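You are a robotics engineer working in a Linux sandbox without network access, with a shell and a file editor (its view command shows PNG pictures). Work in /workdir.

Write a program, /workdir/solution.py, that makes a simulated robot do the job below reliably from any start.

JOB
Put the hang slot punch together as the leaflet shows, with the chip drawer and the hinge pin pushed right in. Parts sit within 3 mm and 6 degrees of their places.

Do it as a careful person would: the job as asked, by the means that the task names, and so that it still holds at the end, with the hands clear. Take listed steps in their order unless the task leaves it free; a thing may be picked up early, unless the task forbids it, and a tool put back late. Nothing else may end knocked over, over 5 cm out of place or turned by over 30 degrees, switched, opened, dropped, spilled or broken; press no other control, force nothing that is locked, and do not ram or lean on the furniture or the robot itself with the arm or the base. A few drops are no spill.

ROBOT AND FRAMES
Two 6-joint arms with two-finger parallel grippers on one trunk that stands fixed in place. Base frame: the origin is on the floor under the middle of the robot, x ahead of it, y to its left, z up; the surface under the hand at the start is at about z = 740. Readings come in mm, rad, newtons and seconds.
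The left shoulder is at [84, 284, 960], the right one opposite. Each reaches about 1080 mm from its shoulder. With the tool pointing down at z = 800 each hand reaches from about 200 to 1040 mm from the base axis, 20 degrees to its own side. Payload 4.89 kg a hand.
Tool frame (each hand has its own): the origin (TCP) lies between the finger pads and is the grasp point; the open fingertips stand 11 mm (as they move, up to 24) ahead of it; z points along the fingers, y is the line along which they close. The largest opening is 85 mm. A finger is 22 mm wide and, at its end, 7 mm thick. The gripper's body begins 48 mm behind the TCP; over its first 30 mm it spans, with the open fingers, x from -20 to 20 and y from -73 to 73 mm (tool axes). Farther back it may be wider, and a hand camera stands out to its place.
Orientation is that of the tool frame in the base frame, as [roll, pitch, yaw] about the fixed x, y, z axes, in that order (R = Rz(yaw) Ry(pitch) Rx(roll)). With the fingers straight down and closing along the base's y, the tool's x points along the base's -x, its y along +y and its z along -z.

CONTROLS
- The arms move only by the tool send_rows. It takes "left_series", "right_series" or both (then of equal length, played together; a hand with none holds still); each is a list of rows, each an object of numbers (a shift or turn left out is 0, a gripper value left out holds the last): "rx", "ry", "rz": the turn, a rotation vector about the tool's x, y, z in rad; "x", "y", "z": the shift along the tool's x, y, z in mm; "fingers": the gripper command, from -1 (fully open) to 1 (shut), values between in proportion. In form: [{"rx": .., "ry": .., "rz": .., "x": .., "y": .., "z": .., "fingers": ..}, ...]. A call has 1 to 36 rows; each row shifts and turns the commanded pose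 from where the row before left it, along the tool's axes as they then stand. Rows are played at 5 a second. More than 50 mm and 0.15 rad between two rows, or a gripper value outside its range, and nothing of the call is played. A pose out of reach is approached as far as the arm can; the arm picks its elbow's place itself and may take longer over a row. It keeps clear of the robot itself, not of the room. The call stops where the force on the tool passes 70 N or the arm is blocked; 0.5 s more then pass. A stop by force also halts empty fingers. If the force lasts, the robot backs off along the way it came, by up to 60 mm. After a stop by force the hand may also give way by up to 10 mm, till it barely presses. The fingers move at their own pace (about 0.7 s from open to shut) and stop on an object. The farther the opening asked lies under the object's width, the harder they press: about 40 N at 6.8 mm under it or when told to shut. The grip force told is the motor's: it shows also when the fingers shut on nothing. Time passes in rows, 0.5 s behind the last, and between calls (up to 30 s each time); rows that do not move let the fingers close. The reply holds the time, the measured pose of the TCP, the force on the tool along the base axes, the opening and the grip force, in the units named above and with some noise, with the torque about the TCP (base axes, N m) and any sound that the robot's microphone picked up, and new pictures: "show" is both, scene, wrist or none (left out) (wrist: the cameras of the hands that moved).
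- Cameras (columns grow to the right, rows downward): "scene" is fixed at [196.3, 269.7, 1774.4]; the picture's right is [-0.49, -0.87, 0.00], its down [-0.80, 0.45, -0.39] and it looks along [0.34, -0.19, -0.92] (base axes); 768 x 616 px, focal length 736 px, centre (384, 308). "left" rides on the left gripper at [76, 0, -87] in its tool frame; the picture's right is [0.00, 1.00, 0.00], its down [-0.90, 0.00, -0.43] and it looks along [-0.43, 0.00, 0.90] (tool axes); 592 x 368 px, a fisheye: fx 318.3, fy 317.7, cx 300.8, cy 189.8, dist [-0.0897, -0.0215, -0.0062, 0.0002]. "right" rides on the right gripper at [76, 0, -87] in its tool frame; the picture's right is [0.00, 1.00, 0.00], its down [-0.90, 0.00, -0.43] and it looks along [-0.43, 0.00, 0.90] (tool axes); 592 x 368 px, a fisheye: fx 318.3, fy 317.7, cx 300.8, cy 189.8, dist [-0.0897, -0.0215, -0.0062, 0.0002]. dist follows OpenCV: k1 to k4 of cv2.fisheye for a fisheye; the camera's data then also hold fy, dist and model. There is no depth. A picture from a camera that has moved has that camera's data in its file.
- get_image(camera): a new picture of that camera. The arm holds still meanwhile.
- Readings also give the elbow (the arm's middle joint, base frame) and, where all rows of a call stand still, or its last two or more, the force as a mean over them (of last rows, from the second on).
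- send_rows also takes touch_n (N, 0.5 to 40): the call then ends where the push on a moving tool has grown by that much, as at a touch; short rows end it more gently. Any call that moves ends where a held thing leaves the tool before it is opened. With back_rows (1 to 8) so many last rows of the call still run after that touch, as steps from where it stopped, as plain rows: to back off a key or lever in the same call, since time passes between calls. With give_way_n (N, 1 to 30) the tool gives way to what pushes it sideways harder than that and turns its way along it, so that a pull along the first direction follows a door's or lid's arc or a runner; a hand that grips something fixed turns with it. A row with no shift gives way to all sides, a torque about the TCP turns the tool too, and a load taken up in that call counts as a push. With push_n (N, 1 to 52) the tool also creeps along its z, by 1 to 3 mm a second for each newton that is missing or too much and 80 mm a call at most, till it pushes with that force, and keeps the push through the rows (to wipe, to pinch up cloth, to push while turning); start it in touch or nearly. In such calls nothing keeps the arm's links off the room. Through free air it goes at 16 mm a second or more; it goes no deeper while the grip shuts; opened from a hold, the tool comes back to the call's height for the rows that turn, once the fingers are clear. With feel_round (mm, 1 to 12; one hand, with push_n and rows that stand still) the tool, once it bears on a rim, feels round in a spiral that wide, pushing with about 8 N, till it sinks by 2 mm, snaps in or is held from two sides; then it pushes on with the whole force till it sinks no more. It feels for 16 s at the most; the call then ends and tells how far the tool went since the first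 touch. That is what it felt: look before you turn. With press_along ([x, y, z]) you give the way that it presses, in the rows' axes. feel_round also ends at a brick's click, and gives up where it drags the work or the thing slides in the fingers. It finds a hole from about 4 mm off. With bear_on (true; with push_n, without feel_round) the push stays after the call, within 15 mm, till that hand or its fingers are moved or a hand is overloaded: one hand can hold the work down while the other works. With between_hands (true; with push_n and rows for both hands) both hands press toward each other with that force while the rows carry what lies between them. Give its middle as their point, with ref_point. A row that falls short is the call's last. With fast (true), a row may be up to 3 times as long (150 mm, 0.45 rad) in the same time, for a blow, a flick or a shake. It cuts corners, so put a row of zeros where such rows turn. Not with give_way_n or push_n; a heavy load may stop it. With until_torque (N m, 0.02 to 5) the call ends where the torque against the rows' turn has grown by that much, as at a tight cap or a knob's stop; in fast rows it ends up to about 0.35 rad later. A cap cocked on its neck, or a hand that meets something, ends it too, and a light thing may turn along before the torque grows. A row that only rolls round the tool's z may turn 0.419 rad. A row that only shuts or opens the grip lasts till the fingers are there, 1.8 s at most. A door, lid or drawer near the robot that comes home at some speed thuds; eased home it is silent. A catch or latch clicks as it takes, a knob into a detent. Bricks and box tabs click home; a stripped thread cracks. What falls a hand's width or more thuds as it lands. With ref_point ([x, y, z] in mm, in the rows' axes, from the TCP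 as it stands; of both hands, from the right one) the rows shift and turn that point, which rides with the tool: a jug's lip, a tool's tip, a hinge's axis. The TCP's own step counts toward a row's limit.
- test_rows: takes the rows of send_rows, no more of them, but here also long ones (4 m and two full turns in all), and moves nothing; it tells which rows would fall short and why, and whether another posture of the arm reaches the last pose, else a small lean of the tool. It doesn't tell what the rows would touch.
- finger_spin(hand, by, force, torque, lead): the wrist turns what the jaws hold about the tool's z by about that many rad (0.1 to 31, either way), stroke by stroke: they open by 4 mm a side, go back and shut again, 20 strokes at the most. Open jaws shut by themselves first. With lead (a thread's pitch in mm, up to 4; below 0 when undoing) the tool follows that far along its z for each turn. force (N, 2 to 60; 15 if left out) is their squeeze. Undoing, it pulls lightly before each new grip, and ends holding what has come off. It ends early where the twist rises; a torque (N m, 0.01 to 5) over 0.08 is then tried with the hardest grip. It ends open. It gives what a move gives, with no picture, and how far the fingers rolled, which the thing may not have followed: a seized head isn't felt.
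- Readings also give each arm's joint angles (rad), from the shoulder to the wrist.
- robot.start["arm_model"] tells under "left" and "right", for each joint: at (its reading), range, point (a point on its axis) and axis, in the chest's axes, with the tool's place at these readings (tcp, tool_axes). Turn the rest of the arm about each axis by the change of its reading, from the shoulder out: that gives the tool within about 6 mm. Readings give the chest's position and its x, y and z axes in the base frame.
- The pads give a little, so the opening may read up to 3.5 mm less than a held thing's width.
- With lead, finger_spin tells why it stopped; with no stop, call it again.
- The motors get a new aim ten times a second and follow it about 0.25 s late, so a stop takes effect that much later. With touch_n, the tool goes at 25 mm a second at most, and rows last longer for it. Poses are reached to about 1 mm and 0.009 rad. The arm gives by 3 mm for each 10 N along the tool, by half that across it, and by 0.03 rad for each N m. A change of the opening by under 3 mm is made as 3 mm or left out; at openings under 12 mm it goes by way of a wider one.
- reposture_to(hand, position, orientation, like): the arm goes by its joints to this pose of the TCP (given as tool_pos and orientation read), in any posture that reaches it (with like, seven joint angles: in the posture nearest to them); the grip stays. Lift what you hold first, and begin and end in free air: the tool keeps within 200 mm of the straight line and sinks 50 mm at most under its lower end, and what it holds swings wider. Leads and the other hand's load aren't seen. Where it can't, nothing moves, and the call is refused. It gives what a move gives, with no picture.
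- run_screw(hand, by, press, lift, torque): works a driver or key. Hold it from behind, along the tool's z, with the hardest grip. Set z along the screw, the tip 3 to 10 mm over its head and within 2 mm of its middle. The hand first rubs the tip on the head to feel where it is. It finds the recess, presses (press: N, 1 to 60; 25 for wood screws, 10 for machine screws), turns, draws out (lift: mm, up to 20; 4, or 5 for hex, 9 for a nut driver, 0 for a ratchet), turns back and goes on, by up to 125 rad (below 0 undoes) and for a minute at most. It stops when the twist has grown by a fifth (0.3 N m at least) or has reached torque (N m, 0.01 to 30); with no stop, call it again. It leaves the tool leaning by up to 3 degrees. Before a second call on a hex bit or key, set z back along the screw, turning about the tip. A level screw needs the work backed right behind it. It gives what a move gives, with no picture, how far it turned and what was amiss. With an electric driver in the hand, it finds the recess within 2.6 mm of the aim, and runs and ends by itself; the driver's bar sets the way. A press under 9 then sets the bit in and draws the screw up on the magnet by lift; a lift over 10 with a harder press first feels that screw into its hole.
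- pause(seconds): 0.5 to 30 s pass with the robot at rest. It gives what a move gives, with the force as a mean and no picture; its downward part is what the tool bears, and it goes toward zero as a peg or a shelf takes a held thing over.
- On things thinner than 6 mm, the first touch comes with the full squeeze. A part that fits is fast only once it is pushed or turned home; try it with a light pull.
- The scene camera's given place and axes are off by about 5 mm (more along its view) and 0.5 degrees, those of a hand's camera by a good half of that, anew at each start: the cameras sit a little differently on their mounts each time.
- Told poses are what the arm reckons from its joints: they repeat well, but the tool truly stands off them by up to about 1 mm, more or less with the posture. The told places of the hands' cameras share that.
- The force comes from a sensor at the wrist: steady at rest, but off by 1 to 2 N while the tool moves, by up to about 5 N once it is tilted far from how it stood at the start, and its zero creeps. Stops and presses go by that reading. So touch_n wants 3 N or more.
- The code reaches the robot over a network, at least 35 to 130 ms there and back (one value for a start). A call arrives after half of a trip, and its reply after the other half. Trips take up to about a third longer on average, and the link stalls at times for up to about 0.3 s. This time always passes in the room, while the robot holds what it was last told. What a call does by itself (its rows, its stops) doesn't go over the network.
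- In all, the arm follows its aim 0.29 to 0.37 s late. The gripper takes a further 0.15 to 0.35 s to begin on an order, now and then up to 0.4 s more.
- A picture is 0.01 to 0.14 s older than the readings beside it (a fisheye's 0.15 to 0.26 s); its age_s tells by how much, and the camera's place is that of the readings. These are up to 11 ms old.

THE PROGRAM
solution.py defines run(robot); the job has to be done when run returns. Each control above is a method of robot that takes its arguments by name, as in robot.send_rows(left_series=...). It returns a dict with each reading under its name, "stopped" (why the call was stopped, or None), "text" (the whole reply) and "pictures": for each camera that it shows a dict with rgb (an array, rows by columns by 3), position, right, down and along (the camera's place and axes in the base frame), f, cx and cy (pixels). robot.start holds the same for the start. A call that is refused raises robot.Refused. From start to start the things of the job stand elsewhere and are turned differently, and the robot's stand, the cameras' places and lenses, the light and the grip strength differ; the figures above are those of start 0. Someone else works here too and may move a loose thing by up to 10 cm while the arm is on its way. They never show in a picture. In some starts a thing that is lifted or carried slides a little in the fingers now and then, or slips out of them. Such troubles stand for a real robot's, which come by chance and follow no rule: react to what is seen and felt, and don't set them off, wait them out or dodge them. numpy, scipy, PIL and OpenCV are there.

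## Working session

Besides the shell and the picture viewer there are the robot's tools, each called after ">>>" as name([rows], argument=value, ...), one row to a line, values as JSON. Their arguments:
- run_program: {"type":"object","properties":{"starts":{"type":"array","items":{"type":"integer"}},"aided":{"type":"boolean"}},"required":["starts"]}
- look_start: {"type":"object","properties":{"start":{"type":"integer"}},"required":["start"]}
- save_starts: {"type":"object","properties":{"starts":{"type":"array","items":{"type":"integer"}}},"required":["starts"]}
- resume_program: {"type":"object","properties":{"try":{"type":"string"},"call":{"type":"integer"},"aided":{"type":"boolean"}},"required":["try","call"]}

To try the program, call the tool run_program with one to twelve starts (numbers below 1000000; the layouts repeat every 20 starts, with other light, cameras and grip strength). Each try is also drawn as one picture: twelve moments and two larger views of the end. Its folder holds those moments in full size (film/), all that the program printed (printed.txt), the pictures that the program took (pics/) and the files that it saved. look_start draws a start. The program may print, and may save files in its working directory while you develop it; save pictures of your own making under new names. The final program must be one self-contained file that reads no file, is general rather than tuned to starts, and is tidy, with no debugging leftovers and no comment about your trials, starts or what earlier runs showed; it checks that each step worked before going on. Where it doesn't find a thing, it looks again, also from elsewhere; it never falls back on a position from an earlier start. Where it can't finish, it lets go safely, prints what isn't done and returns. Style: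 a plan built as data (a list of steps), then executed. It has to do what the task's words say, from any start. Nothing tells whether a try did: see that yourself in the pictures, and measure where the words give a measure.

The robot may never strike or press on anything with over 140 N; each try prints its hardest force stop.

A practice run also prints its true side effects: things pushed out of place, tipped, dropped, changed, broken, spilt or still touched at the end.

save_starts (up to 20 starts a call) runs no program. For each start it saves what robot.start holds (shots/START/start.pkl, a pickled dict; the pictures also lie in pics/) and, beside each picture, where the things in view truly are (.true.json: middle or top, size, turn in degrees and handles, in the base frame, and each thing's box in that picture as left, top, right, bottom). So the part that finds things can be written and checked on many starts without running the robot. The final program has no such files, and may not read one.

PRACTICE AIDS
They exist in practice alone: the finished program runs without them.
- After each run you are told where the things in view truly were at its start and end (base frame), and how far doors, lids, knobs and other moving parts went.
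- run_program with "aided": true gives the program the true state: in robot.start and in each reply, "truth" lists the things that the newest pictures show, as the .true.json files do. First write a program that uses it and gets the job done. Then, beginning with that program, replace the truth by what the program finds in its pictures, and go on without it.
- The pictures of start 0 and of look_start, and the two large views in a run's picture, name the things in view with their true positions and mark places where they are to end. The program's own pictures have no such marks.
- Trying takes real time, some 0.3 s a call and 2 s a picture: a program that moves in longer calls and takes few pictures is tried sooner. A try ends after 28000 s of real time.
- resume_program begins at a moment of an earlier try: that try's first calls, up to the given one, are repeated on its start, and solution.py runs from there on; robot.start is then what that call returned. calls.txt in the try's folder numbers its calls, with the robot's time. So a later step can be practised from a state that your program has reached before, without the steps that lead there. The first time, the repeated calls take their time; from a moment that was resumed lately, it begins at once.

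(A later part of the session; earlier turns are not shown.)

```bash
cd /workdir && cat src/p1_geometry.py src/p2_shapes.py
```

```text
"""Assembles the hang slot punch in the leaflet's order.

Every part has an edge model. Colour says roughly where a part lies, and fitting its edges in the
hand cameras' pictures says exactly where. A held part is measured against the body just before it
goes in, goes in under a force guard, and is looked at again once the fingers have let go.
Lengths are in mm, angles in degrees unless a name says otherwise, poses are 4x4 matrices.
"""
import itertools
import math
from dataclasses import dataclass
from functools import cached_property, lru_cache

import cv2
import numpy as np
from scipy.spatial import ConvexHull
from scipy.spatial.transform import Rotation

# ---------------------------------------------------------------------------------- geometry

X, Y, Z = np.eye(3)
norm = np.linalg.norm


def pose(R=None, p=(0, 0, 0)):
    T = np.eye(4)
    if R is not None:
        T[:3, :3] = R
    T[:3, 3] = p
    return T


def shift(p):
    return pose(None, p)


def turn(axis, degrees):
    return pose(cv2.Rodrigues(np.asarray(axis, float) * math.radians(degrees))[0])


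def inv(T):
    return pose(T[:3, :3].T, -T[:3, :3].T @ T[:3, 3])


def apply(T, points):
    return np.asarray(points, float) @ T[:3, :3].T + T[:3, 3]


def from_twist(v):
    return pose(cv2.Rodrigues(np.array(v[3:], float))[0], v[:3])


def to_twist(T):
    return np.r_[T[:3, 3], Rotation.from_matrix(T[:3, :3]).as_rotvec()]


def angle(a, b):
    return math.degrees(math.atan2(norm(np.cross(a, b)), np.dot(a, b)))


def swing(a, b):
    """The least turn that takes direction a to direction b."""
    axis = np.cross(a, b)
    if norm(axis) < 1e-9:
        axis = np.cross(a, (0.36, 0.48, 0.8))
    return turn(axis / norm(axis), angle(a, b))


def heading(T):
    return math.degrees(math.atan2(T[1, 0], T[0, 0]))


def placed(R, point, at):
    """The pose with the turn of R that brings its own `point` to `at`."""
    return pose(R[:3, :3], np.asarray(at, float) - R[:3, :3] @ np.asarray(point, float))


class Trouble(Exception):
    """A step did not work out; it may be tried again."""


# ------------------------------------------------------------------------------------ shapes

class Shape:
    """Sample points on a thing's edges, and the convex solids that it is made of."""

    def __init__(self, gap=2.0):
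        self.gap, self.samples, self.solids = gap, [], []

    def line(self, a, b, r0=0.0, r1=None):
        """A straight edge; with radii, the two outlines of a round rod along it."""
        a, b = np.array(a, float), np.array(b, float)
        n = max(1, round(norm(b - a) / self.gap))
        for s in (np.arange(n) + 0.5) / n:
            r = r0 if r1 is None else r0 + s * (r1 - r0)
            self.samples += [np.r_[a + s * (b - a), (b - a) / norm(b - a), k] for k in {r, -r}]

    def path(self, points, closed=True):
        for a, b in zip(points, list(points[1:]) + ([points[0]] if closed else [])):
            self.line(a, b)

    def arc(self, centre, u, v, r, start=0, end=360, n=14):
        for a in np.radians(start + (end - start) * (np.arange(n) + 0.5) / n):
            c, s = math.cos(a), math.sin(a)
            self.samples.append(np.r_[centre + r * (c * u + s * v), c * v - s * u, 0])

    def solid(self, points):
        self.solids.append(np.array(points, float))

    def block(self, xs, ys, zs):
        self.solid(list(itertools.product(xs, ys, zs)))

    def drum(self, a, b, u, v, r):
        self.solid([c + r * (math.cos(t) * u + math.sin(t) * v) for c in (a, b) for t in np.arange(10) * math.pi / 5])

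    def prism(self, outline, ys):
        """The edges of an (x, z) outline drawn out along y."""
        for y in ys:
            self.path([(x, y, z) for x, z in outline])
        for x, z in outline:
            self.line((x, ys[0], z), (x, ys[1], z))

    def box(self, xs, ys, zs):
        self.prism([(xs[0], zs[0]), (xs[1], zs[0]), (xs[1], zs[1]), (xs[0], zs[1])], ys)
        self.block(xs, ys, zs)

    def done(self):
        samples = np.array(self.samples).reshape(-1, 7)
        self.points, self.tangents, self.radii = samples[:, :3], samples[:, 3:6], samples[:, 6]
        self.planes = [np.unique(np.round(ConvexHull(s).equations, 5), axis=0) for s in self.solids]
        self.corners = np.vstack(self.solids)
        self.centre = (self.corners.min(0) + self.corners.max(0)) / 2
        self.radius = norm(self.corners - self.centre, axis=1).max()
        return self

    def outline(self, T, eye):
        """The edge samples that face the eye when the shape is at pose T: points and tangents in the world."""
        eye = apply(inv(T), eye)
        side = np.cross(self.tangents, self.points - eye)
        across = norm(side, axis=1) + 1e-9
        points = self.points + side * (self.radii / across)[:, None]
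        keep = ~self.hides(points, eye) & (across > 0.24 * norm(self.points - eye, axis=1))
        return apply(T, points[keep]), self.tangents[keep] @ T[:3, :3].T

    def hides(self, points, eye, shrink=0.25):
        """Which points have a solid between them and the eye."""
        hidden = np.zeros(len(points), bool)
        for planes in self.planes:
            if (planes @ np.r_[eye, 1]).max() < 0:
                continue
            rate = (eye - points) @ planes[:, :3].T
            cross = -(points @ planes[:, :3].T + planes[:, 3] + shrink) / np.where(abs(rate) < 1e-9, 1e-9, rate)
            enter, leave = np.where(rate < 0, cross, 0).max(1), np.where(rate >= 0, cross, 1).min(1)
            hidden |= np.maximum(enter, 0) < np.minimum(leave, 1)
        return hidden

    def distance(self, points):
        """At least how far the nearest of the points is from the solids; below 0 inside."""
        return min((points @ planes[:, :3].T + planes[:, 3]).max(1).min() for planes in self.planes)


POST_X, POST_Y, POST_TOP = 3.0, 17.0, 57.0
BODY_SIDE = 38.0


def body_shape():
    """Origin under the middle of the base; the tower is at +x, the drawer's tunnel at -y."""
    s, top, side = Shape(), 19.6, BODY_SIDE
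    s.line((-59, -28.7, top), (-59, 28.7, top))
    s.line((33.2, -side, top), (33.2, side, top))
    s.path([(-26, -15.7, top), (-9.1, -15.7, top), (-9.1, 15.7, top), (-26, 15.7, top)])
    s.path([(-39.3, -side, 15.4), (-0.9, -side, 15.4), (-0.9, -side, 1.5)], closed=False)
    s.line((-39.3, -side, 1.5), (-39.3, -side, 15.4))
    s.solid([(x, k * y, z) for x, y in ((-59, 28.7), (-56.3, 35.3), (-49.7, side), (59, side))
             for k in (-1, 1) for z in (0, top)])
    for x, z in ((33.2, 52.5), (36.3, 52.5), (53.6, 52.5), (59, 52.5)):
        s.line((x, -28.8, z), (x, 28.8, z))
    for xs, z in (((33.2, 59), 50), ((33.2, 36.3), 52.5), ((53.6, 59), 52.5)):
        s.block(xs, (-28.8, 28.8), (top, z))
    cheek = [(33.2, top), (33.2, 64.6), (34.7, 68.2), (38.3, 69.7), (53.9, 69.7), (57.5, 68.2), (59, 64.6), (59, top)]
    for k in (-1, 1):
        s.line((-49.7, k * side, top), (33.2, k * side, top))
        s.arc((-49.7, k * 28.7, top), -X, k * Y, 9.3, 0, 90, 6)
        for y, foot in ((k * 28.8, 52.5), (k * side, top)):
            s.path([(x, y, max(z, foot)) for x, z in cheek], closed=False)
            s.arc((45, y, 60), X, Z, 3.35)
        s.solid([(x, k * y, z) for x, z in cheek for y in (28.8, side)])
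        foot = np.array([POST_X, k * POST_Y, 0])
        s.line(foot + top * Z, foot + 50 * Z, 2.5)
        s.drum(foot + top * Z, foot + POST_TOP * Z, X, Y, 2.4)
    return s.done()


def plate_shape(front, height, step=None):
    """Die plate or guide block. Origin on the underside between the two post holes."""
    s, ys = Shape(), (-28.55, 28.55)
    if step:
        s.prism([(front, step), (-14, step), (-14, 0), (14, 0), (14, height), (front, height)], ys)
        s.block((front, 14), ys, (step, height))
        s.block((-14, 14), ys, (0, height))
    else:
        s.box((front, 14), ys, (0, height))
    for z, out in ((height, 0.02), (step or 0, -0.02)):
        s.line((-26, -10.8, z + out), (-26, 10.8, z + out))
        s.arc((-20.3, 0, z + out), X, Y, 5.2, -70, 70, 6)
        for k in (-1, 1):
            s.arc((-23, k * 10.8, z + out), X, k * Y, 3.0, 0, 180, 6)
            s.line((-20, k * 6, z + out), (-20, k * 10.8, z + out))
            s.arc((0, k * POST_Y, height if out > 0 else 0), X, Y, 2.55)
    return s.done()


def head_shape():
    """Origin on the plate's underside between the two post holes; the punch hangs at -x."""
    s, top, tip = Shape(), 7.8, -23.4
    s.box((-28.2, 20.3), (-28.6, 28.6), (0, top))
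    for z in (top, top + 3.5):
        s.arc((-0.8, 0, z), X, Y, 6.8, n=20)
    s.drum((-0.8, 0, top), (-0.8, 0, top + 3.5), X, Y, 6.8)
    for k in (-1, 1):
        for z in (0, top):
            s.arc((0, k * POST_Y, z), X, Y, 2.7)
        s.line((-22.9, k * 10.9, 0), (-22.9, k * 10.9, tip), 2.85)
        s.arc((-22.9, k * 10.9, tip), X, k * Y, 2.85, 0, 180, 6)
    s.line((-25.7, -10.9, tip), (-25.7, 10.9, tip))
    s.solid([(-22.9 + 2.85 * math.cos(a), k * (10.9 + 2.85 * math.sin(a)), z)
             for a in np.arange(5) * math.pi / 4 for k in (-1, 1) for z in (0, tip)])
    return s.done()


def drawer_shape():
    """Origin under the middle of the nose; the handle is at -y."""
    s, rim = Shape(), 11.8
    s.box((-18.5, 18.5), (-67.8, 0), (0.6, rim))
    s.path([(-15.6, -64.9, rim), (15.6, -64.9, rim), (15.6, -2.9, rim), (-15.6, -2.9, rim)])
    s.gap = 1.0
    s.box((-10.9, 10.9), (-83.2, -68.1), (1.0, 16.4))
    return s.done()


def spring_shape():
    """Origin under the middle; the axis is z."""
    s = Shape(gap=1.0)
    s.line(0.8 * Z, 14.8 * Z, 5.8)
    for z in (0.3, 15.3):
        s.arc(z * Z, X, Y, 5.8, n=28)
        s.arc(z * Z, X, Y, 4.0, n=20)
    s.drum(0.2 * Z, 15.4 * Z, X, Y, 5.8)
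    return s.done()


def lever_shape():
    """Origin in the middle of the bore; the lever reaches out to -x."""
    s, ys = Shape(), (-27.7, 27.7)
    back = [(7.6, 8.8), (6.3, 11.8), (3.3, 13.1), (-46.7, 14.8), (-99.1, 11.5), (-99.1, 3)]
    for y in ys:
        s.path([(x, y, z) for x, z in back + [(-7.8, 3), (-7.8, -9.6), (7.6, -9.6)]])
        s.arc((0, y, 0), X, Z, 3.25)
    for x, z in ((-99.1, 11.5), (-99.1, 3), (-7.8, -9.6), (7.6, -9.6)):
        s.line((x, ys[0], z), (x, ys[1], z))
    s.line((3.3, ys[0], 8.8), (3.3, ys[1], 8.8), 4.3)
    s.solid([(x, y, z) for x, z in back + [(7.6, 3)] for y in ys])
    s.block((-7.8, 7.6), ys, (-9.6, 4))
    return s.done()


def pin_shape():
    """Origin in the knob's inner face; the tip is at +y."""
    s = Shape(gap=1.5)
    s.line(0 * Y, 68 * Y, 2.3)
    s.line(68 * Y, 76 * Y, 2.3, 1.6)
    s.arc(76 * Y, X, Z, 1.6, n=8)
    s.line(-14 * Y, 0 * Y, 6.65)
    for y in (-14, 0):
        s.arc(y * Y, X, Z, 6.65, n=24)
    s.drum(-14 * Y, 0 * Y, X, Z, 6.65)
    s.drum(0 * Y, 68 * Y, X, Z, 2.3)
    s.drum(0 * Y, 76 * Y, X, Z, 1.6)
    return s.done()


MAT_HALF, MAT_THICKNESS = np.array([170.0, 400.0]), 6.0


def mat_shape():
    """The mat with its wooden rests. Origin in the middle of its top."""
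    s = Shape(gap=3.0)
    for x in (-3, 60):
        s.box((x - 3, x + 3), (-200, -160), (0, 15))
    for y in (-274, -319):
        s.box((-89, -71), (y - 4, y + 4), (0, 12))
    for x in (-70, -44):
        s.box((x - 3, x + 3), (263, 307), (0, 25))
    s.block((-112, -64), (150, 190), (0, 8))
    s.block((6, 46), (150, 190), (0, 6))
    s.gap = 8.0
    s.path([(*(MAT_HALF * k), 0) for k in ((1, 1), (1, -1), (-1, -1), (-1, 1))])
    return s.done()


def room_shape():
    """Keep-out zones in the mat's frame: mat, table, the wall on the left, and the leaflet behind the mat."""
    s = Shape()
    s.block((-MAT_HALF[0], MAT_HALF[0]), (-MAT_HALF[1], MAT_HALF[1]), (-20, 0))
    s.block((-400, 600), (-900, 900), (-200, -MAT_THICKNESS))
    s.block((-900, 900), (610, 900), (-200, 1500))
    s.solid([(x, y, z) for x, z in ((190, -6), (275, 270), (500, 270), (500, -6)) for y in (-330, 330)])
    return s.done()


CAMERA_IN_TOOL = pose(np.array([[0, 1, 0], [-0.9023, 0, -0.4311], [-0.4311, 0, 0.9023]]).T, (76, 0, -87))
FINGER_HALF_WIDTH = 11.0
FINGER_PROFILE = ((0, 7.0, 11), (18, 8.5, 11), (36, 15, 11), (46, 24, 14), (60, 31, 20))


def fingertip(opening):
    """How far the fingertips stand ahead of the TCP."""
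    return math.sqrt(57.2 ** 2 - (opening / 2 - 5.5) ** 2) - 33.0


@lru_cache(None)
def gripper_shape(opening):
    """Fingers, body, camera and wrist in the tool frame; `skin` holds points on their surface."""
    s, tip, skin = Shape(), fingertip(opening), []
    ups, thicks, halves = zip(*FINGER_PROFILE)
    for k in (-1, 1):
        for pair in zip(FINGER_PROFILE, FINGER_PROFILE[1:]):
            s.solid([(x, k * (opening / 2 + y), tip - up) for up, thick, half in pair
                     for x in (-half, half) for y in (0, thick)])
        for up in (0, 4, 8, 13, 18, 24, 30, 36, 46, 60):
            thick, half = np.interp(up, ups, thicks), np.interp(up, ups, halves)
            skin += [(x, k * (opening / 2 + y), tip - up) for x in np.linspace(-half, half, 6)
                     for y in (0, thick / 2, thick)]
    span = 45 + opening / 3
    for xs, ys, zs in (((-20, 20), (-span, span), (-78, -48)), ((-38, 38), (-42, 42), (-150, -78)),
                       ((62, 104), (-22, 22), (-118, -76)), ((-58, 58), (-58, 58), (-290, -150))):
        s.block(xs, ys, zs)
        skin += itertools.product(*(np.linspace(*ends, 4) for ends in (xs, ys, zs)))
    s.skin = np.array(skin)
    return s.done()
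```

```bash
cd /workdir && cat src/p3_vision.py
```

```text
# ------------------------------------------------------------------------------------ vision

class Frame:
    """A pose under an optional parent. A fit may adjust it within `slack` (3 mm, 3 rad values)."""

    def __init__(self, T, slack=None, parent=None, shape=None):
        self.T, self.prior, self.slack, self.parent, self.shape = T, T, slack, parent, shape

    @property
    def world(self):
        return self.parent.world @ self.T if self.parent else self.T

    @property
    def centre(self):
        return apply(self.world, self.shape.centre)

    def chain(self):
        return [self] + (self.parent.chain() if self.parent else [])


ARM_SLACK = (0.5, 0.5, 0.5, 0.0015, 0.0015, 0.0015)


class View:
    """One picture with its camera. `mount` corrects the told camera pose, `shake` the arm's."""

    def __init__(self, picture, mount, grippers=()):
        axes = np.array([picture['right'], picture['down'], picture['along']], float).T
        self.told = pose(Rotation.from_matrix(axes).as_matrix(), picture['position'])
        self.mount, self.shake, self.grippers = mount, Frame(np.eye(4), ARM_SLACK), list(grippers)
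        self.focal = np.array([picture['f'], picture.get('fy', picture['f'])])
        self.middle, self.bend = np.array([picture['cx'], picture['cy']]), picture.get('dist')
        self.rgb = np.ascontiguousarray(picture['rgb'], np.uint8)
        self.size = np.array(self.rgb.shape[1::-1])
        self.soft = cv2.GaussianBlur(np.sqrt(self.rgb.astype(np.float32) * 255), (0, 0), 0.6)
        centre = self.soft[60:-60, 120:-120]
        self.grain = max(1.2, float(np.median(norm(centre[:, 2:] - centre[:, :-2], axis=2))) / 2)

    @property
    def world(self):
        return self.told @ self.mount.T @ self.shake.T

    def project(self, points):
        C = apply(inv(self.world), points)
        if self.bend is None:
            return C[..., :2] / np.maximum(C[..., 2:], 1e-3) * self.focal + self.middle
        r = np.hypot(C[..., 0], C[..., 1]) + 1e-9
        theta = np.minimum(np.arctan2(r, C[..., 2]), 1.3)
        bent = theta * np.polyval([*self.bend[::-1], 1], theta * theta)
        return C[..., :2] * (bent / r)[..., None] * self.focal + self.middle

    def inside(self, pixels):
        ok = (pixels > 4).all(-1) & (pixels < self.size - 5).all(-1)
        return ok if self.bend is None else ok & (norm((pixels - self.middle) / self.focal, axis=-1) < 0.9)

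    def sample(self, image, pixels):
        pixels = pixels.astype(np.float32)
        return cv2.remap(image, pixels[..., 0], pixels[..., 1], cv2.INTER_CUBIC, borderMode=cv2.BORDER_REPLICATE)

    @cached_property
    def field(self):
        return edge_field(self.soft, self.grain)

    def match(self, points, ahead):
        """How well the picture's edges run from each point toward the point just ahead of it."""
        pixels = self.project(points)
        dx, dy = np.moveaxis(self.project(ahead) - pixels, -1, 0)
        cos, sin = np.moveaxis(self.sample(self.field, pixels), -1, 0)
        return self.inside(pixels) * (cos * (dy * dy - dx * dx) - 2 * sin * dx * dy) / (dx * dx + dy * dy + 1e-12)

    def visible(self, shape, T, blockers=()):
        """The edge samples of a shape at pose T that this camera sees: points and tangents in the world."""
        eye = self.world[:3, 3]
        points, tangents = shape.outline(T, eye)
        rays, keep = (points - eye) / norm(points - eye, axis=1)[:, None], self.inside(self.project(points))
        for other in blockers:
            back = inv(other.world)
            if norm(np.cross(other.centre - eye, rays), axis=1).min(initial=np.inf) < other.shape.radius:
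                keep[keep] = ~other.shape.hides(apply(back, points[keep]), apply(back, eye),
                                                -1.0 if other in self.grippers else 0.25)
        return points[keep], tangents[keep]

    def covered(self, things):
        """A mask of the pixels that show the grippers or these things."""
        mask, eye = np.zeros(self.rgb.shape[:2], np.uint8), self.world
        for thing in (*things, *self.grippers):
            for solid in thing.shape.solids:
                corners = apply(thing.world, solid)
                if (apply(inv(eye), corners)[:, 2] > 20).all():
                    cv2.fillConvexPoly(mask, cv2.convexHull(np.int32(np.round(self.project(corners)))), 1)
        return cv2.dilate(mask, np.ones((5, 5), np.uint8))

    def edges(self, points, tangents, reach):
        """Looks across each sample for an edge: its normal, distance (px) and weight."""
        pixels = self.project(points)
        along = self.project(points + 0.1 * tangents) - pixels
        along /= norm(along, axis=1)[:, None]
        normals = along[:, ::-1] * (-1, 1)
        steps = np.arange(-reach - 1.5, reach + 1.6, 0.5)
        across = pixels[:, None] + steps[:, None] * normals[:, None]
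        profile = sum(self.sample(self.soft, across + k * along[:, None]) for k in (-1, 0, 1)) / 3
        slope, steps = norm(profile[:, 4:] - profile[:, :-4], axis=2) / 2, steps[3:-3]
        before, here, after = slope[:, :-2], slope[:, 1:-1], slope[:, 2:]
        peak = (here >= before) & (here > after) & (here > 1.5 * self.grain)
        best = np.arange(len(points)), (peak * np.sqrt(here) * np.exp(-1.4 * (steps / reach) ** 2)).argmax(1)
        a, b, c = before[best], here[best], after[best]
        offset = steps[best[1]] + 0.25 * (a - c) / np.minimum(a - 2 * b + c, -1e-6)
        return normals, offset * peak[best], np.minimum(b / (4 * self.grain + 4), 1) * peak[best]


ROUGH, FINE = (9, 7, 5, 4, 3, 2, 2), (4, 3, 2, 2)


def free_frames(things, views):
    frames = [f for t in things for f in t.chain()] + [f for v in views for f in (v.mount, v.shake)]
    return [f for f in dict.fromkeys(frames) if f.slack is not None]


def fit(things, views, reaches=ROUGH, blockers=()):
    """Adjusts every frame with slack till the things' edges lie on the pictures' edges.

    Leaves in each thing's `score` the share of its visible edges that were found in place."""
    free = {f: 6 * i for i, f in enumerate(free_frames(things, views))}
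    firmness = np.concatenate([np.array(f.slack, float) ** -2 for f in free])
    for reach in reaches:
        H = np.diag(firmness)
        pull = -firmness * np.concatenate([to_twist(inv(f.prior) @ f.T) for f in free])
        for thing in things:
            found, seen = 0.0, 0
            for view in views:
                others = [t for t in dict.fromkeys((*things, *blockers, *view.grippers)) if t is not thing]
                points, tangents = view.visible(thing.shape, thing.world, others)
                if not len(points):
                    continue
                normals, offsets, weights = view.edges(points, tangents, reach)
                found, seen = found + (weights * np.exp(-offsets ** 2)).sum(), seen + len(points)
                pixels = view.project(points)
                gain = np.stack([((view.project(points + 0.01 * e) - pixels) * normals).sum(1) / 0.01
                                 for e in (X, Y, Z)], 1)
                links = [(f, f.world, 1) for f in thing.chain()]
                links += [(view.mount, view.told @ view.mount.T, -1), (view.shake, view.world, -1)]
                J = np.zeros((len(points), len(pull)))
                for frame, T, sign in links:
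                    if frame in free:
                        g = sign * gain @ T[:3, :3]
                        J[:, free[frame]:free[frame] + 6] = np.c_[g, np.cross(apply(inv(T), points), g)]
                weights = weights / (1 + (offsets / max(0.6, reach / 3)) ** 2) ** 2
                H += J.T @ (J * weights[:, None])
                pull += J.T @ (weights * offsets)
            thing.score, thing.seen = found / max(seen, 1), seen
        step = np.linalg.solve(H, pull)
        for frame, i in free.items():
            frame.T = frame.T @ from_twist(step[i:i + 6])
    return things[0].score


def best_fit(thing, frame, starts, views, reaches, blockers=()):
    """Fits the thing from several start poses of `frame`, and keeps the best."""
    frames, results = free_frames([thing], views), []
    fresh = [f.T for f in frames]
    for start in starts:
        for f, T in zip(frames, fresh):
            f.T = T
        frame.T = frame.prior = start
        results.append((fit([thing], views, reaches, blockers), thing.seen, start, [f.T for f in frames]))
    thing.score, thing.seen, frame.prior, poses = max(results, key=lambda r: r[0], default=(0, 0, frame.prior, fresh))
    for f, T in zip(frames, poses):
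        f.T = T
    return thing.score


def refit(thing, frame, spans, views, blockers=(), keep=3):
    """Fits a thing that may have moved: first searches `frame` over `spans` (3 mm, 3 rad values) for good starts."""
    frame.T = frame.prior
    before, spans, random = frame.world, np.array(spans, float), np.random.default_rng(0)
    samples = []
    for view in views:
        others = [b for b in (*blockers, *view.grippers) if b is not thing]
        points, tangents = view.visible(thing.shape, thing.world, others)
        if len(points):
            every = 1 + len(points) // 110
            samples.append((view, [apply(inv(before), p[::every]) for p in (points, points + 0.1 * tangents)]))
    twists = random.uniform(-1, 1, (1200, 6)) * spans
    for jitter in (0.2, 0.1, 0.05, 0):
        turns, total = Rotation.from_rotvec(twists[:, 3:]).as_matrix().transpose(0, 2, 1), np.zeros(len(twists))
        for view, pair in samples:
            total += view.match(*(apply(before, p @ turns + twists[:, None, :3]) for p in pair)).sum(1)
        elite = twists[np.argsort(-total)[:50]]
        twists = np.repeat(elite, 10, 0) + random.normal(0, jitter, (500, 6)) * spans
    starts, lever = [np.zeros(6)], np.r_[1, 1, 1, [thing.shape.radius] * 3]
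    for twist in elite:
        if len(starts) <= keep and all(norm((twist - other) * lever) > 2.5 for other in starts):
            starts.append(twist)
    return best_fit(thing, frame, [frame.prior @ from_twist(t) for t in starts], views, (5,) + FINE, blockers)


def ground(centre, half, cell):
    """A level grid of points round `centre`; rows run along y, columns along x."""
    xs, ys = (np.arange(-int(h / cell), int(h / cell) + 1) * cell for h in half)
    return centre + np.stack([*np.meshgrid(xs, ys), np.zeros((len(ys), len(xs)))], -1)


def edge_field(image, grain):
    """An image's edges, as the cosine and sine of twice the direction across them."""
    image = cv2.medianBlur(image, 3)
    gx, gy = (cv2.Sobel(image, cv2.CV_32F, *d) / 8 for d in ((1, 0), (0, 1)))
    field = np.stack([(gx * gx - gy * gy).sum(2), 2 * (gx * gy).sum(2)], -1)
    field /= ((gx * gx + gy * gy).sum(2) + (3 * grain + 2) ** 2)[..., None]
    return cv2.GaussianBlur(field, (0, 0), 1.5)


def propose(shape, stances, views, spot, spread, known):
    """Poses within `spread` of a spot on the ground, each with how well its outline matches the views."""
    cell = float(np.clip(shape.radius / 28, 0.7, 2.0))
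    n, centre, windows, guesses = int(spread / cell), spot + 12 * Z, [], []
    grid = ground(centre, [1.3 * shape.radius + spread + 12] * 2, cell)
    for view in views:
        pixels = view.project(grid)
        field = edge_field(view.sample(view.soft, pixels), view.grain)
        field *= (view.inside(pixels) & (view.sample(view.covered(known), pixels) == 0))[..., None]
        windows.append(np.lib.stride_tricks.sliding_window_view(field, (2 * n + 1,) * 2, (0, 1)))
    for stance in stances:
        for yaw in stance.yaws:
            T = placed(turn(Z, yaw) @ stance.pose, shape.centre, centre)
            T[2, 3] += spot[2] - apply(T, shape.corners)[:, 2].min()
            total, count = 0, 0
            for view, window in zip(views, windows):
                eye = view.world[:3, 3]
                points, tangents = shape.outline(T, eye)
                a, b = ((eye + (p - eye) * ((centre[2] - eye[2]) / (p[:, 2:] - eye[2])))[::2, :2]
                        for p in (points, points + tangents))
                twice = 2 * np.arctan2(*(b - a).T[::-1])
                i, j = np.clip(np.round((a - grid[0, 0, :2]) / cell).astype(int) - n, 0, len(window) - 1).T
                total = total - np.tensordot(np.c_[np.cos(twice), np.sin(twice)].astype(np.float32), window[j, i], 2)
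                count += len(a)
            j, i = np.unravel_index(total.argmax(), total.shape)
            guesses.append(Guess(total.max() / count, shift(((i - n) * cell, (j - n) * cell, 0)) @ T, stance, views))
    return guesses


@dataclass(eq=False)
class Guess:
    score: float
    T: np.ndarray
    stance: object
    views: list


def best_guesses(guesses, keep):
    """The best guesses that differ clearly from one another."""
    best = []
    for guess in sorted(guesses, key=lambda g: -g.score):
        if len(best) < keep and all(norm(to_twist(inv(b.T) @ guess.T) * (1, 1, 1, 30, 30, 30)) > 13 for b in best):
            best.append(guess)
    return best
```

```bash
cd /workdir && cat src/p4_arm.py src/p5_parts.py
```

```text
# -------------------------------------------------------------------------------------- arms

DOWN = pose(np.diag([-1.0, 1.0, -1.0]))
WIDEST = 85.0
LINK_RADIUS = 62.0


def lean_and_yaw(T):
    """Splits a tool pose into its lean from straight down (a rotation vector) and its yaw."""
    lean = swing(-Z, T[:3, 2])
    return to_twist(lean)[3:], heading(inv(lean) @ T @ DOWN)


def glide(A, B, pace, extra_yaw=0):
    """Evenly spaced tool poses from A (left out) to B."""
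    (lean_a, yaw_a), (lean_b, yaw_b) = lean_and_yaw(A), lean_and_yaw(B)
    yaw = (yaw_b - yaw_a + 180) % 360 - 180 + extra_yaw
    n = max(1, math.ceil(max(norm(B[:3, 3] - A[:3, 3]) / pace,
                             (math.radians(abs(yaw)) + norm(lean_b - lean_a)) / 0.13)))
    return [from_twist(np.r_[A[:3, 3] + s * (B[:3, 3] - A[:3, 3]), lean_a + s * (lean_b - lean_a)])
            @ turn(Z, yaw_a + s * yaw) @ DOWN for s in np.arange(1, n + 1) / n]


class Arm:
    """One arm with its gripper and camera, driven by absolute tool poses."""

    def __init__(self, robot, readings, name):
        self.robot, self.readings, self.name = robot, readings, name
        self.side = 1 if name == 'left' else -1
        model = robot.start['arm_model'][name]
        chest = pose(np.array(readings['chest axes']).T, readings['chest position'])
        self.moving = [i for i, (low, high) in enumerate(model['range']) if high > low]
        self.zero, self.limits = np.array(model['at'])[self.moving], np.array(model['range'])[self.moving]
        self.pivots = apply(chest, model['point'])[self.moving]
        self.axes = np.array(model['axis'])[self.moving] @ chest[:3, :3].T
        self.home = self.aim = self.tool
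        self.mount = Frame(np.eye(4))

    @property
    def tool(self):
        R = Rotation.from_euler('xyz', self.readings[self.name + '_orientation']).as_matrix()
        return pose(R, self.readings[self.name + '_tool_pos'])

    @property
    def opening(self):
        return self.readings[self.name + '_grip_width']

    @property
    def force(self):
        return np.array(self.readings[self.name + '_wrist_force'])

    @property
    def gripper(self):
        return Frame(self.tool, shape=gripper_shape(round(self.opening)))

    def chain(self, joints):
        """The joints' pivots and axes, and the tool's pose, at these joint angles."""
        M, pivots, axes = np.eye(4), [], []
        for pivot, axis, q in zip(self.pivots, self.axes, joints - self.zero):
            pivots.append(apply(M, pivot))
            axes.append(M[:3, :3] @ axis)
            M = M @ placed(turn(axis, math.degrees(q)), pivot, pivot)
        return np.array(pivots), np.array(axes), M @ self.home

    def solve(self, T, joints):
        """Joint angles near `joints` that give tool pose T, or None."""
        for _ in range(25):
            pivots, axes, M = self.chain(joints)
            error = np.r_[(T[:3, 3] - M[:3, 3]) / 300, to_twist(T @ inv(M))[3:]]
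            if norm(error) < 0.005:
                return joints
            J = np.c_[np.cross(axes, M[:3, 3] - pivots) / 300, axes].T
            step = J.T @ np.linalg.solve(J @ J.T + 1e-4 * np.eye(6), error)
            joints = joints + step / max(1, abs(step).max() / 0.5)
        return None

    def within(self, joints, margin):
        return joints is not None and bool(
            ((joints > self.limits[:, 0] + margin) & (joints < self.limits[:, 1] - margin)).all())

    def reaches(self, T, room):
        """Whether the arm gets to T in its usual posture, with play in every joint and its links off the room."""
        joints = self.solve(T, self.zero)
        if joints is None:
            return False
        joints = np.r_[joints[:-1], (joints[-1] + math.pi) % math.tau - math.pi]
        return (self.within(joints, np.array([0.1, 0.1, 0.2, 0.1, 0.1, 0.12])) and abs(math.sin(joints[4])) > 0.3
                and room.shape.distance(apply(inv(room.world), self.chain(joints)[0][2:])) > LINK_RADIUS)

    def route(self, targets, pace):
        """Poses through the targets, each time turning the way that the wrist allows."""
        poses, joints = [self.aim], np.array(self.readings[self.name + '_joint angles'])[self.moving]
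        for target in targets:
            for extra_yaw in (0, 360, -360):
                leg, q = glide(poses[-1], target, pace, extra_yaw), joints
                for T in glide(poses[-1], target, 60, extra_yaw):
                    q = self.solve(T, q)
                    if not self.within(q, 0.02):
                        break
                else:
                    poses, joints = poses + leg, q
                    break
            else:
                raise Trouble(f'the {self.name} arm cannot get there')
        return poses

    def send(self, rows, **options):
        try:
            reply = self.robot.send_rows(**{self.name + '_series': rows}, **options)
        except self.robot.Refused as refusal:
            raise Trouble(f'a move was refused: {refusal}') from None
        self.readings.update(reply)
        return reply['stopped']

    def move(self, *targets, pace=40.0, opening=None, **options):
        """Moves through the targets. False if a touch or anything else ended it early."""
        poses = self.route(targets, pace)
        poses.append(poses[-1])
        for first in range(0, len(poses) - 1, 36):
            leg = poses[first:first + 37]
            rows = [dict(zip(('x', 'y', 'z', 'rx', 'ry', 'rz'), to_twist(inv(a) @ b).tolist()))
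                    for a, b in zip(leg, leg[1:])]
            if opening is not None:
                rows[0]['fingers'] = 1 - 2 * min(opening, WIDEST) / WIDEST
            stopped = self.send(rows, **options)
            if stopped:
                self.aim = self.nearest_on(leg)
                return False
            self.aim = leg[-1]
        return True

    def nearest_on(self, poses):
        """Where on a path the arm stands, or its own pose if it has left the path."""
        at, best = self.tool[:3, 3], (2.0, self.tool)
        for A, B in zip(poses, poses[1:]):
            step = B[:3, 3] - A[:3, 3]
            s = np.clip((at - A[:3, 3]) @ step / (step @ step + 1e-9), 0, 1)
            T = A @ from_twist(s * to_twist(inv(A) @ B))
            best = min(best, (norm(to_twist(inv(T) @ self.tool) * (1, 1, 1, 60, 60, 60)), T), key=lambda c: c[0])
        return best[1]

    def go(self, *targets, **options):
        """A move through free air, which has to arrive."""
        for _ in range(3):
            if not self.move(*targets, **options):
                raise Trouble(f'the {self.name} arm was stopped: {self.readings["stopped"]}')
            if norm(to_twist(inv(self.aim) @ self.tool) * (1, 1, 1, 100, 100, 100)) < 3:
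                return
            self.aim, targets = self.tool, targets[-1:]
        raise Trouble(f'the {self.name} arm falls short')

    def settle(self, target, point, across=np.zeros(3)):
        """Works the joints' play out, so that `point` (tool frame) is true across the given direction."""
        self.go(target)
        for tolerance in (0.4, 0.6):
            miss = apply(target, point) - apply(self.tool, point)
            miss -= across * (miss @ across)
            if norm(miss) < tolerance:
                break
            self.move(shift(0.8 * miss) @ self.aim)

    def grip(self, opening):
        self.send([dict(fingers=1 - 2 * min(opening, WIDEST) / WIDEST)])


# ------------------------------------------------------------------------------------- parts

@dataclass(frozen=True, eq=False)
class Hold:
    """Where the fingers take a part: they close along `across` and reach `depth` past `point`."""
    point: tuple
    across: np.ndarray
    width: float
    depth: float
    cost: float = 0.0


@dataclass(frozen=True, eq=False)
class Stance:
    """A way for a part to lie, the turns in which to look for it so, and how freely a fit may move it."""
    pose: np.ndarray
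    yaws: range = range(0, 360, 10)
    slack: tuple = (20, 20, 20, 0.3, 0.3, 0.3)


@dataclass(frozen=True, eq=False)
class Kind:
    name: str
    shape: Shape
    stances: tuple              # the ways it may lie, the usual one first
    holds: tuple = ()
    camera_side: np.ndarray = None   # the side of the body from which the hand camera sees it go in best
    lean: float = 0.0           # how far the hand should lean back from the body as it goes in
    axis: np.ndarray = None     # it is round about this axis


LEVEL = np.eye(4)
FLAT = (Stance(LEVEL),)
UPRIGHT = Stance(LEVEL, range(1), (20, 20, 1, 0.01, 0.01, 0.01))
ON_ITS_SIDE = Stance(turn(Y, 90), range(0, 180, 15), (1, 20, 20, 0.3, 0.01, 0.01))
BODY = Kind('slot punch body', body_shape(), FLAT)
DRAWER = Kind('chip drawer', drawer_shape(), FLAT,
              (Hold((0, -81, 9), X, 21.8, 6.5), Hold((0, -55, 6), X, 37, 3.5, 30)), Y, 12)
DIE = Kind('die plate', plate_shape(-40, 3.8), FLAT,
           (Hold((-13, 0, 2), Y, 57, 3.5), Hold((-24, 0, 2), Y, 57, 3.5, 15), Hold((-2, 0, 2), Y, 57, 3.5, 15)), -X)
GUIDE = Kind('guide block', plate_shape(-32.1, 9.9, step=2), FLAT,
             (Hold((-9, 0, 5), Y, 57, 3.5), Hold((-19, 0, 5), Y, 57, 3.5, 15), Hold((1, 0, 5), Y, 57, 3.5, 15)), -X)
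SPRING = Kind('return spring', spring_shape(), (UPRIGHT, ON_ITS_SIDE), (Hold((0, 0, 9), Y, 11.6, 4.5),), -X, axis=Z)
HEAD = Kind('punch head', head_shape(), (Stance(turn(Y, 33)), Stance(LEVEL)),
            (Hold((-7, 0, 4), Y, 57, 6), Hold((-16, 0, 4), Y, 57, 6, 12), Hold((3, 0, 4), Y, 57, 6, 12)), -X)
LEVER = Kind('slot punch lever', lever_shape(), (Stance(turn(Y, -8)),),
             (Hold((-40, 0, 8), Y, 55.4, 6.5), Hold((-28, 0, 8), Y, 55.4, 6.5, 10), Hold((-55, 0, 8), Y, 55.4, 6.5, 10),
              Hold((-70, 0, 8), Y, 55.4, 6.5, 30)), -X)
PIN = Kind('hinge pin', pin_shape(), (Stance(turn(X, -3)),),
           (Hold((0, -10, 0), X, 13.3, 5), Hold((0, -16, 0), X, 13.3, 5, 12)), Y, 10, axis=Y)

LYING_SLACK = (20, 20, 20, 0.3, 0.3, 0.3)
BODY_SLACK = (10, 10, 0.7, 0.003, 0.003, 0.2)
GRIP_SLACK = (4, 0.7, 4, 0.01, 0.15, 0.01)
SEAT_SLACK = (5, 5, 5, 0.1, 0.1, 0.1)


class Part(Frame):
    """A part and what is known of its pose: lying loose, in a hand, or seated in the body."""

    def __init__(self, kind):
        super().__init__(None, shape=kind.shape)
        self.kind, self.name, self.score = kind, kind.name, 0.0

    def put(self, T, slack=LYING_SLACK, parent=None):
        self.T, self.prior, self.slack, self.parent = T, T, slack, parent

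    def spun(self, T, like):
        """Pose T of this part, turned about its own axis (if it is round) to be nearest to `like`."""
        axis = self.kind.axis
        if axis is None:
            return T
        return placed(swing(like[:3, :3] @ axis, T[:3, :3] @ axis) @ like, (0, 0, 0), T[:3, 3])


@dataclass(frozen=True, eq=False)
class Grasp:
    pick: np.ndarray            # the tool's pose in the world
    in_hand: np.ndarray         # the part's pose in the tool frame
    hold: Hold
    opening: float
```

```bash
cd /workdir && cat src/p7_job.py
```

```text
# --------------------------------------------------------------------------------- the bench

TRAVEL_HEIGHT = 84.0    # above the mat: clear of the finished punch
GOOD_FIT = 0.4
NUDGES = ((0, 0), (0, 0), (0.8, 0), (-0.8, 0), (0, 0.8), (0, -0.8), (1.6, 0), (-1.6, 0), (0, 1.6), (0, -1.6))


class Bench:
    """The robot, what it knows of the things on the table, and its skills."""

    def __init__(self, robot):
        self.robot, self.readings = robot, dict(robot.start)
        self.left, self.right = self.arms = [Arm(robot, self.readings, name) for name in ('left', 'right')]
        self.body, self.parts = Part(BODY), []
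        self.mat = Frame(None, shape=mat_shape())
        self.room = Frame(np.eye(4), parent=self.mat, shape=room_shape())
        self.floor = 740 + MAT_THICKNESS

    def known(self, but=None):
        return [t for t in (self.body, self.mat, *self.parts) if t.T is not None and t is not but]

    def other(self, arm):
        return self.right if arm is self.left else self.left

    # ---- moving about

    def clearance(self, tool, opening, things):
        skin = apply(tool, gripper_shape(round(opening)).skin)
        return min(t.shape.distance(apply(inv(t.world), skin)) for t in things)

    def travel(self, arm, target, load=None, opening=None):
        """Up, across above everything on the mat and away from the leaflet, and down to the target."""
        points = gripper_shape(0 if load is None else round(arm.opening)).skin
        if load is not None:
            points = np.vstack([points, apply(load.parent.T @ load.T, load.shape.corners)])
        hang = max(-(points @ T[2, :3]).min() for T in [arm.aim, *glide(arm.aim, target, 100)])
        height = self.floor + TRAVEL_HEIGHT + hang
        start, end = (shift(max(0, height - T[2, 3]) * Z) @ T for T in (arm.aim, target))
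        if start[2, 3] > end[2, 3] + 100:
            end = shift((start[2, 3] - end[2, 3]) * Z) @ end
        via = []
        if angle(start[:3, 0], end[:3, 0]) > 30:
            via = [shift(min(0, self.mat.T[0, 3] + 60 - T[0, 3]) * X) @ T for T in (start, end)]
        arm.go(start, *via, end, target, pace=45 if load is None else 28, opening=opening)

    def park(self, arm):
        spot = (430, self.mat.T[1, 3] + arm.side * 350, self.floor + 300)
        if norm(arm.aim[:3, 3] - spot) > 5:
            self.travel(arm, shift(spot) @ DOWN)

    # ---- looking

    def picture(self, arm, steady=False):
        view = View(self.robot.get_image(camera=arm.name)['pictures'][arm.name], arm.mount,
                    [a.gripper for a in self.arms])
        if steady:
            view.shake.slack = None
        return view

    def face(self, arm, target, yaw, lean=0, distance=200):
        """Points the hand camera at the target, from as near the asked pose as is free."""
        ways = itertools.product((0, 30, 60, 100, 150), (1, 0.6, 0), (0, 20, -20, 45, -45, 90, -90))
        for more, share, veer in sorted(ways, key=lambda w: w[0] + 150 * (1 - w[1]) + 1.5 * abs(w[2])):
            R = turn(Z, yaw + veer) @ DOWN @ turn(Y, lean * share)
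            tool = placed(R, apply(CAMERA_IN_TOOL, (distance + more) * Z), target)
            if (self.clearance(tool, WIDEST, [self.room, self.body]) > 15
                    and self.clearance(tool, WIDEST, [self.other(arm).gripper]) > 35 and arm.reaches(tool, self.room)):
                return self.travel(arm, tool, opening=WIDEST)
        raise Trouble(f'the {arm.name} camera cannot get a view')

    def look(self, arm, *where):
        self.face(arm, *where)
        return self.picture(arm)

    def identify(self, part, views, spot, spread=25):
        """Looks for the part near the spot in these views; True if it is there."""
        yaws = range(0, 360, 10) if part.kind is not SPRING else range(0, 180, 20)
        starts = propose(part.shape, part.kind.stances, views, spot, self.floor, spread, yaws, 5)
        part.put(LEVEL)
        best_fit(part, part, starts, views, ROUGH, [self.body])
        part.put(part.T if part.score > GOOD_FIT else None)
        return part.T is not None

    def level_body(self, T):
        self.body.put(placed(turn(Z, heading(T)), (0, 0, 0), (*T[:2, 3], self.floor)), BODY_SLACK)

    def track_body(self, views):
        self.level_body(self.body.T)
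        return refit(self.body, self.body, (14, 14, 0, 0, 0, 0.14), views, self.known())

    def calibrate(self, arm):
        """Finds how the hand camera sits on its mount, from four views of the body."""
        body, views = self.body, []
        for yaw, lean in ((0, 0), (0, 28), (-85 * arm.side, -18), (60 * arm.side, 5)):
            views.append(self.look(arm, body.centre, yaw, lean, 190))
        self.track_body(views[:1])
        arm.mount.slack = (2.5, 2.5, 3.5, 0.005, 0.005, 0.005)
        body.put(body.T, (10, 10, 1.0, 0.003, 0.003, 0.2))
        fit([body], views, (12, 10, 8) + ROUGH)
        arm.mount.slack = None
        print('mount', arm.name, to_twist(arm.mount.T).round(4), 'body', to_twist(body.T).round(3), body.score)
        self.level_body(body.T)

    def survey(self):
        truth = self.robot.start['truth']
        where = {t['name']: np.array(t['centre']) for t in truth}
        self.mat.T = shift((*where['grey work mat'][:2], self.floor))
        self.level_body(shift(where[BODY.name]))
        for arm in self.arms:
            self.park(self.other(arm))
            self.calibrate(arm)
        self.truth = truth

    def locate(self, part, arm):
        same = [t for t in self.truth if t['name'] == part.name]
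        spot = np.array(same[[p for p in self.parts if p.kind is part.kind].index(part)]['centre'])
        views = [self.look(arm, spot, yaw) for yaw in (-40, 40)]
        if not self.identify(part, views, spot):
            raise Trouble(f'the {part.name} is not to be seen')
        print('found', part.name, part.centre.round(1), to_twist(part.T)[3:].round(3), round(part.score, 2))

    # ---- taking a part

    def grasps(self, part, seat):
        """Ways to take the part and bring it to its seat: cost, pick pose, part in hand, hold, place pose."""
        kind, goal = part.kind, self.body.T @ seat
        lying = part.spun(part.T, LEVEL if kind.axis is Z else turn(Z, heading(part.T @ turn(Z, 90)) - 90))
        spins = range(0, 360, 15) if kind.axis is Z else (0,)
        for hold, spin, flip, lean, less in itertools.product(kind.holds, spins, (1, -1), range(-60, 61, 6),
                                                             (0, 1.2, 2.4, 3.6)):
            z = turn(hold.across, lean)[:3, :3] @ -Z
            y = flip * hold.across
            tool = pose(np.array([np.cross(y, z), y, z]).T, hold.point + z * (hold.depth - less - fingertip(hold.width)))
            pick, place = lying @ turn(Z, spin) @ tool, goal @ tool
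            back = -(self.body.T @ turn(X, kind.lean))[:3, 2]
            cost = hold.cost + 6 * less + angle(pick[:3, 2], -Z) ** 2 / 90 + angle(place[:3, 2], back) ** 2 / 45
            cost += 40 * (place[:3, 0] @ self.body.T[:3, :3] @ kind.camera_side < 0)
            cost += abs(lean_and_yaw(pick)[1]) / 30
            if angle(pick[:3, 2], -Z) < 60:
                yield cost, pick, inv(tool), hold, place

    def choose_grasp(self, part, seat, arm):
        best, near = (math.inf, None), self.known(but=part)
        for cost, pick, in_hand, hold, place in sorted(self.grasps(part, seat), key=lambda g: g[0]):
            if cost >= best[0]:
                break
            if self.clearance(pick, hold.width, [self.room]) < 1.2:
                continue
            for gap in (7, 4):
                opening = hold.width + 2 * gap
                room = min(self.clearance(pick @ shift(-back * Z), width, near)
                           for back, width in ((0, hold.width), (0, opening), (20, opening), (42, opening)))
                total = cost + (7 - gap) * 4 + 8 * max(0, 6 - room)
                if room > 0.5 and total < best[0] and arm.reaches(pick, self.room) and arm.reaches(place, self.room):
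                    best = (total, Grasp(pick, in_hand, hold, opening))
        if best[1] is None:
            raise Trouble(f'the fingers cannot get at the {part.name}')
        return best[1]

    def fetch(self, part, seat, arm):
        """Finds the part and takes it."""
        self.park(self.other(arm))
        self.locate(part, arm)
        grasp = self.choose_grasp(part, seat, arm)
        self.travel(arm, grasp.pick @ shift(-42 * Z), opening=grasp.opening)
        before = part.T
        part.put(before, (3, 3, 0.5, 0.01, 0.01, 0.05))
        if fit([part], [self.picture(arm, steady=True)], blockers=self.known()) < GOOD_FIT:
            raise Trouble(f'the {part.name} has moved')
        moved = part.spun(part.T, before) @ inv(before)
        pick = moved @ grasp.pick
        print('pick', pick[:3, 3].round(1), np.round(lean_and_yaw(pick)[0], 2), round(lean_and_yaw(pick)[1]), grasp.hold.point,
              'moved', (pick - grasp.pick)[:3, 3].round(1), round(part.score, 2))
        if not arm.move(pick, pace=5, touch_n=8):
            arm.go(pick @ shift(-42 * Z))
            raise Trouble(f'the fingers met something by the {part.name}')
        arm.settle(pick, (0, 0, 0))
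        arm.grip(0)
        print('grip', arm.opening, arm.readings[arm.name + '_grip_force'], arm.force, to_twist(inv(pick) @ arm.tool).round(3))
        if abs(arm.opening - grasp.hold.width + 1) > 3.5:
            arm.grip(grasp.opening)
            arm.go(pick @ shift(-42 * Z))
            raise Trouble(f'the fingers missed the {part.name}')
        contact = shift(apply(grasp.in_hand, grasp.hold.point))
        part.put(inv(contact) @ grasp.in_hand, None, Frame(contact, GRIP_SLACK, Frame(arm.tool)))
        return grasp

    # ---- fitting a part

    def measure(self, part, arm, watcher=None):
        """Measures the held part and the body together; gives the part's pose in the tool frame."""
        contact = part.parent
        contact.parent.T, contact.prior = arm.tool, contact.T
        views = [self.picture(arm, steady=True)]
        if watcher:
            views.append(self.picture(watcher))
            views[1].shake.slack = (1.5, 1.5, 1.5, 0.003, 0.003, 0.003)
        self.track_body(views)
        was = contact.T
        refit(part, contact, (6, 0, 6, 0, 0.15, 0), views, self.known())
        fit([part, self.body], views, FINE, self.known())
        print('  measure', part.name, round(part.score, 2), 'slip', to_twist(inv(was) @ contact.T).round(3),
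              'body', round(self.body.score, 2), to_twist(self.body.T).round(3))
        return contact.T @ part.T

    def line_up(self, part, arm, goal, lead, way, watcher=None):
        """Brings the held part to `goal` (body frame), looking again after every large correction."""
        for _ in range(4):
            in_hand = self.measure(part, arm, watcher)
            ready = part.spun(self.body.T @ goal, arm.aim @ in_hand) @ inv(in_hand)
            off = to_twist(inv(arm.tool @ in_hand) @ ready @ in_hand)
            arm.settle(ready, apply(in_hand, lead), self.body.T[:3, :3] @ way)
            print('  off', off.round(3), 'left', to_twist(inv(ready @ in_hand) @ arm.tool @ in_hand).round(3))
            if norm(off * (1, 1, 1, 60, 60, 60)) < 3:
                return

    def advance(self, arm, way, length, force):
        """Moves along a direction of the body till a touch; gives how far it got."""
        direction, start = self.body.T[:3, :3] @ way, arm.tool[:3, 3]
        arm.move(shift(length * direction) @ arm.aim, pace=2, touch_n=force)
        print('  went', round((arm.tool[:3, 3] - start) @ direction, 1), 'of', length, 'force', arm.force, self.other(arm).force, bool(arm.readings['stopped']))
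        return (arm.tool[:3, 3] - start) @ direction

    def release(self, part, arm, seat):
        arm.grip(arm.opening + 10)
        arm.go(arm.aim @ shift(-45 * Z), pace=15)
        part.put(seat, SEAT_SLACK, self.body)

    def inspect(self, part, arm, seat, yaw=0):
        views = [self.look(arm, apply(self.body.T @ seat, part.shape.centre), yaw, -10, 210)]
        part.put(seat, SEAT_SLACK, self.body)
        self.track_body(views)
        fit([part, self.body], views, blockers=self.known())
        print('  inspect', part.name, round(part.score, 2), to_twist(inv(seat) @ part.T).round(3), round(self.body.score, 2), to_twist(self.body.T).round(3))

    def lower_in(self, step, part):
        arm = self.left if part.kind is not LEVER else self.right
        grasp = self.fetch(part, step.seat, arm)
        self.travel(arm, self.body.T @ shift((step.start + 8) * Z) @ step.seat @ inv(grasp.in_hand), part)
        for dx, dy in NUDGES:
            self.line_up(part, arm, shift((dx, dy, step.start)) @ step.seat, step.lead, Z)
            ready = arm.aim
            if self.advance(arm, -Z, step.start + 2, 7) > step.start - 3:
                break
            arm.go(ready, pace=5)
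        else:
            raise Trouble(f'the {part.name} does not go in')
        self.release(part, arm, step.seat)
        self.inspect(part, arm, step.seat)

    def back_body(self, seat, height):
        """Sets the left fingertips by the body's far side, in line with the push."""
        R = self.body.T @ turn(X, -22) @ turn(Z, -90) @ DOWN
        at = apply(self.body.T, (seat[0, 3], BODY_SIDE + 0.7, max(height, 15)))
        tool = placed(R, (-FINGER_HALF_WIDTH, 0, fingertip(10)), at)
        self.travel(self.left, shift(self.body.T[:3, 1] * 12) @ tool, opening=10)
        self.left.move(tool, pace=3, touch_n=6)

    def slide_in(self, step, part):
        arm, seat = self.right, step.seat
        grasp = self.fetch(part, seat, arm)
        self.travel(arm, self.body.T @ shift((0, -step.start - 4, 6)) @ seat @ inv(grasp.in_hand), part)
        height = 60 if part.kind is PIN else 10
        for dx, dz in NUDGES:
            self.face(self.left, apply(self.body.T, (seat[0, 3], -BODY_SIDE - 10, height)), heading(self.body.T) - 45, -28, 220)
            self.line_up(part, arm, shift((dx, -step.start, dz + 0.6 * (part.kind is DRAWER))) @ seat, step.lead, Y, self.left)
            ready = arm.aim
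            self.back_body(seat, height)
            if self.advance(arm, Y, step.start - step.end, 10) > step.start - 25:
                break
            arm.go(ready, pace=5)
            self.left.go(shift(15 * self.body.T[:3, 1]) @ self.left.aim, pace=5)
        else:
            raise Trouble(f'the {part.name} does not go in')
        self.release(part, arm, seat)
        butt = part.shape.corners[:, 1].min()
        R = self.body.T @ turn(X, 15) @ turn(Z, 90) @ DOWN
        home = placed(R, (-FINGER_HALF_WIDTH, 0, fingertip(0)), apply(self.body.T, (seat[0, 3], seat[1, 3] + butt, height)))
        way = self.body.T[:3, 1]
        self.travel(arm, shift(-32 * way) @ home, opening=0)
        for force in (5, 6, 7, 7, 7):
            arm.move(shift(14 * way) @ home, pace=1.5, touch_n=force)
            print('  push', ((arm.tool[:3, 3] - home[:3, 3]) @ way).round(1), arm.force, self.left.force, self.left.tool[:3, 3])
        arm.go(shift(-20 * way) @ home, pace=5)
        self.left.go(shift(15 * way) @ self.left.aim, pace=5)
        self.park(self.left)
        self.inspect(part, arm, seat, 60)


# ---------------------------------------------------------------------------------- the plan

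@dataclass(frozen=True, eq=False)
class Step:
    """One picture of the leaflet. The part is lined up `start` before its seat and let go `end` before it."""
    kind: Kind
    skill: object
    seat: np.ndarray
    start: float
    end: float
    lead: tuple = (0, 0, 0)     # the point of the part that goes in first


PLAN = [
    Step(DRAWER, Bench.slide_in, shift((-20.1, 30, 2.0)), 80, 6),
    Step(DIE, Bench.lower_in, shift((POST_X, 0, 20)), 41, 1.5),
    Step(GUIDE, Bench.lower_in, shift((POST_X, 0, 24)), 37, 0),
    Step(SPRING, Bench.lower_in, shift((POST_X, -POST_Y, 34)), 27, 0.5),
    Step(SPRING, Bench.lower_in, shift((POST_X, POST_Y, 34)), 27, 0.5),
    Step(HEAD, Bench.lower_in, shift((POST_X, 0, 50)), 12, 0),
    Step(LEVER, Bench.lower_in, shift((45, 0, 60)), 24, 0),
    Step(PIN, Bench.slide_in, shift((45, -BODY_SIDE, 60)), 88, 7, (0, 76, 0)),
]


def run(robot):
    bench = Bench(robot)
    bench.parts = [Part(step.kind) for step in PLAN]
    bench.survey()
    for step, part in zip(PLAN, bench.parts):
        print('==', part.name, bench.readings['t'])
        step.skill(bench, step, part)
    for arm in bench.arms:
        bench.park(arm)
```

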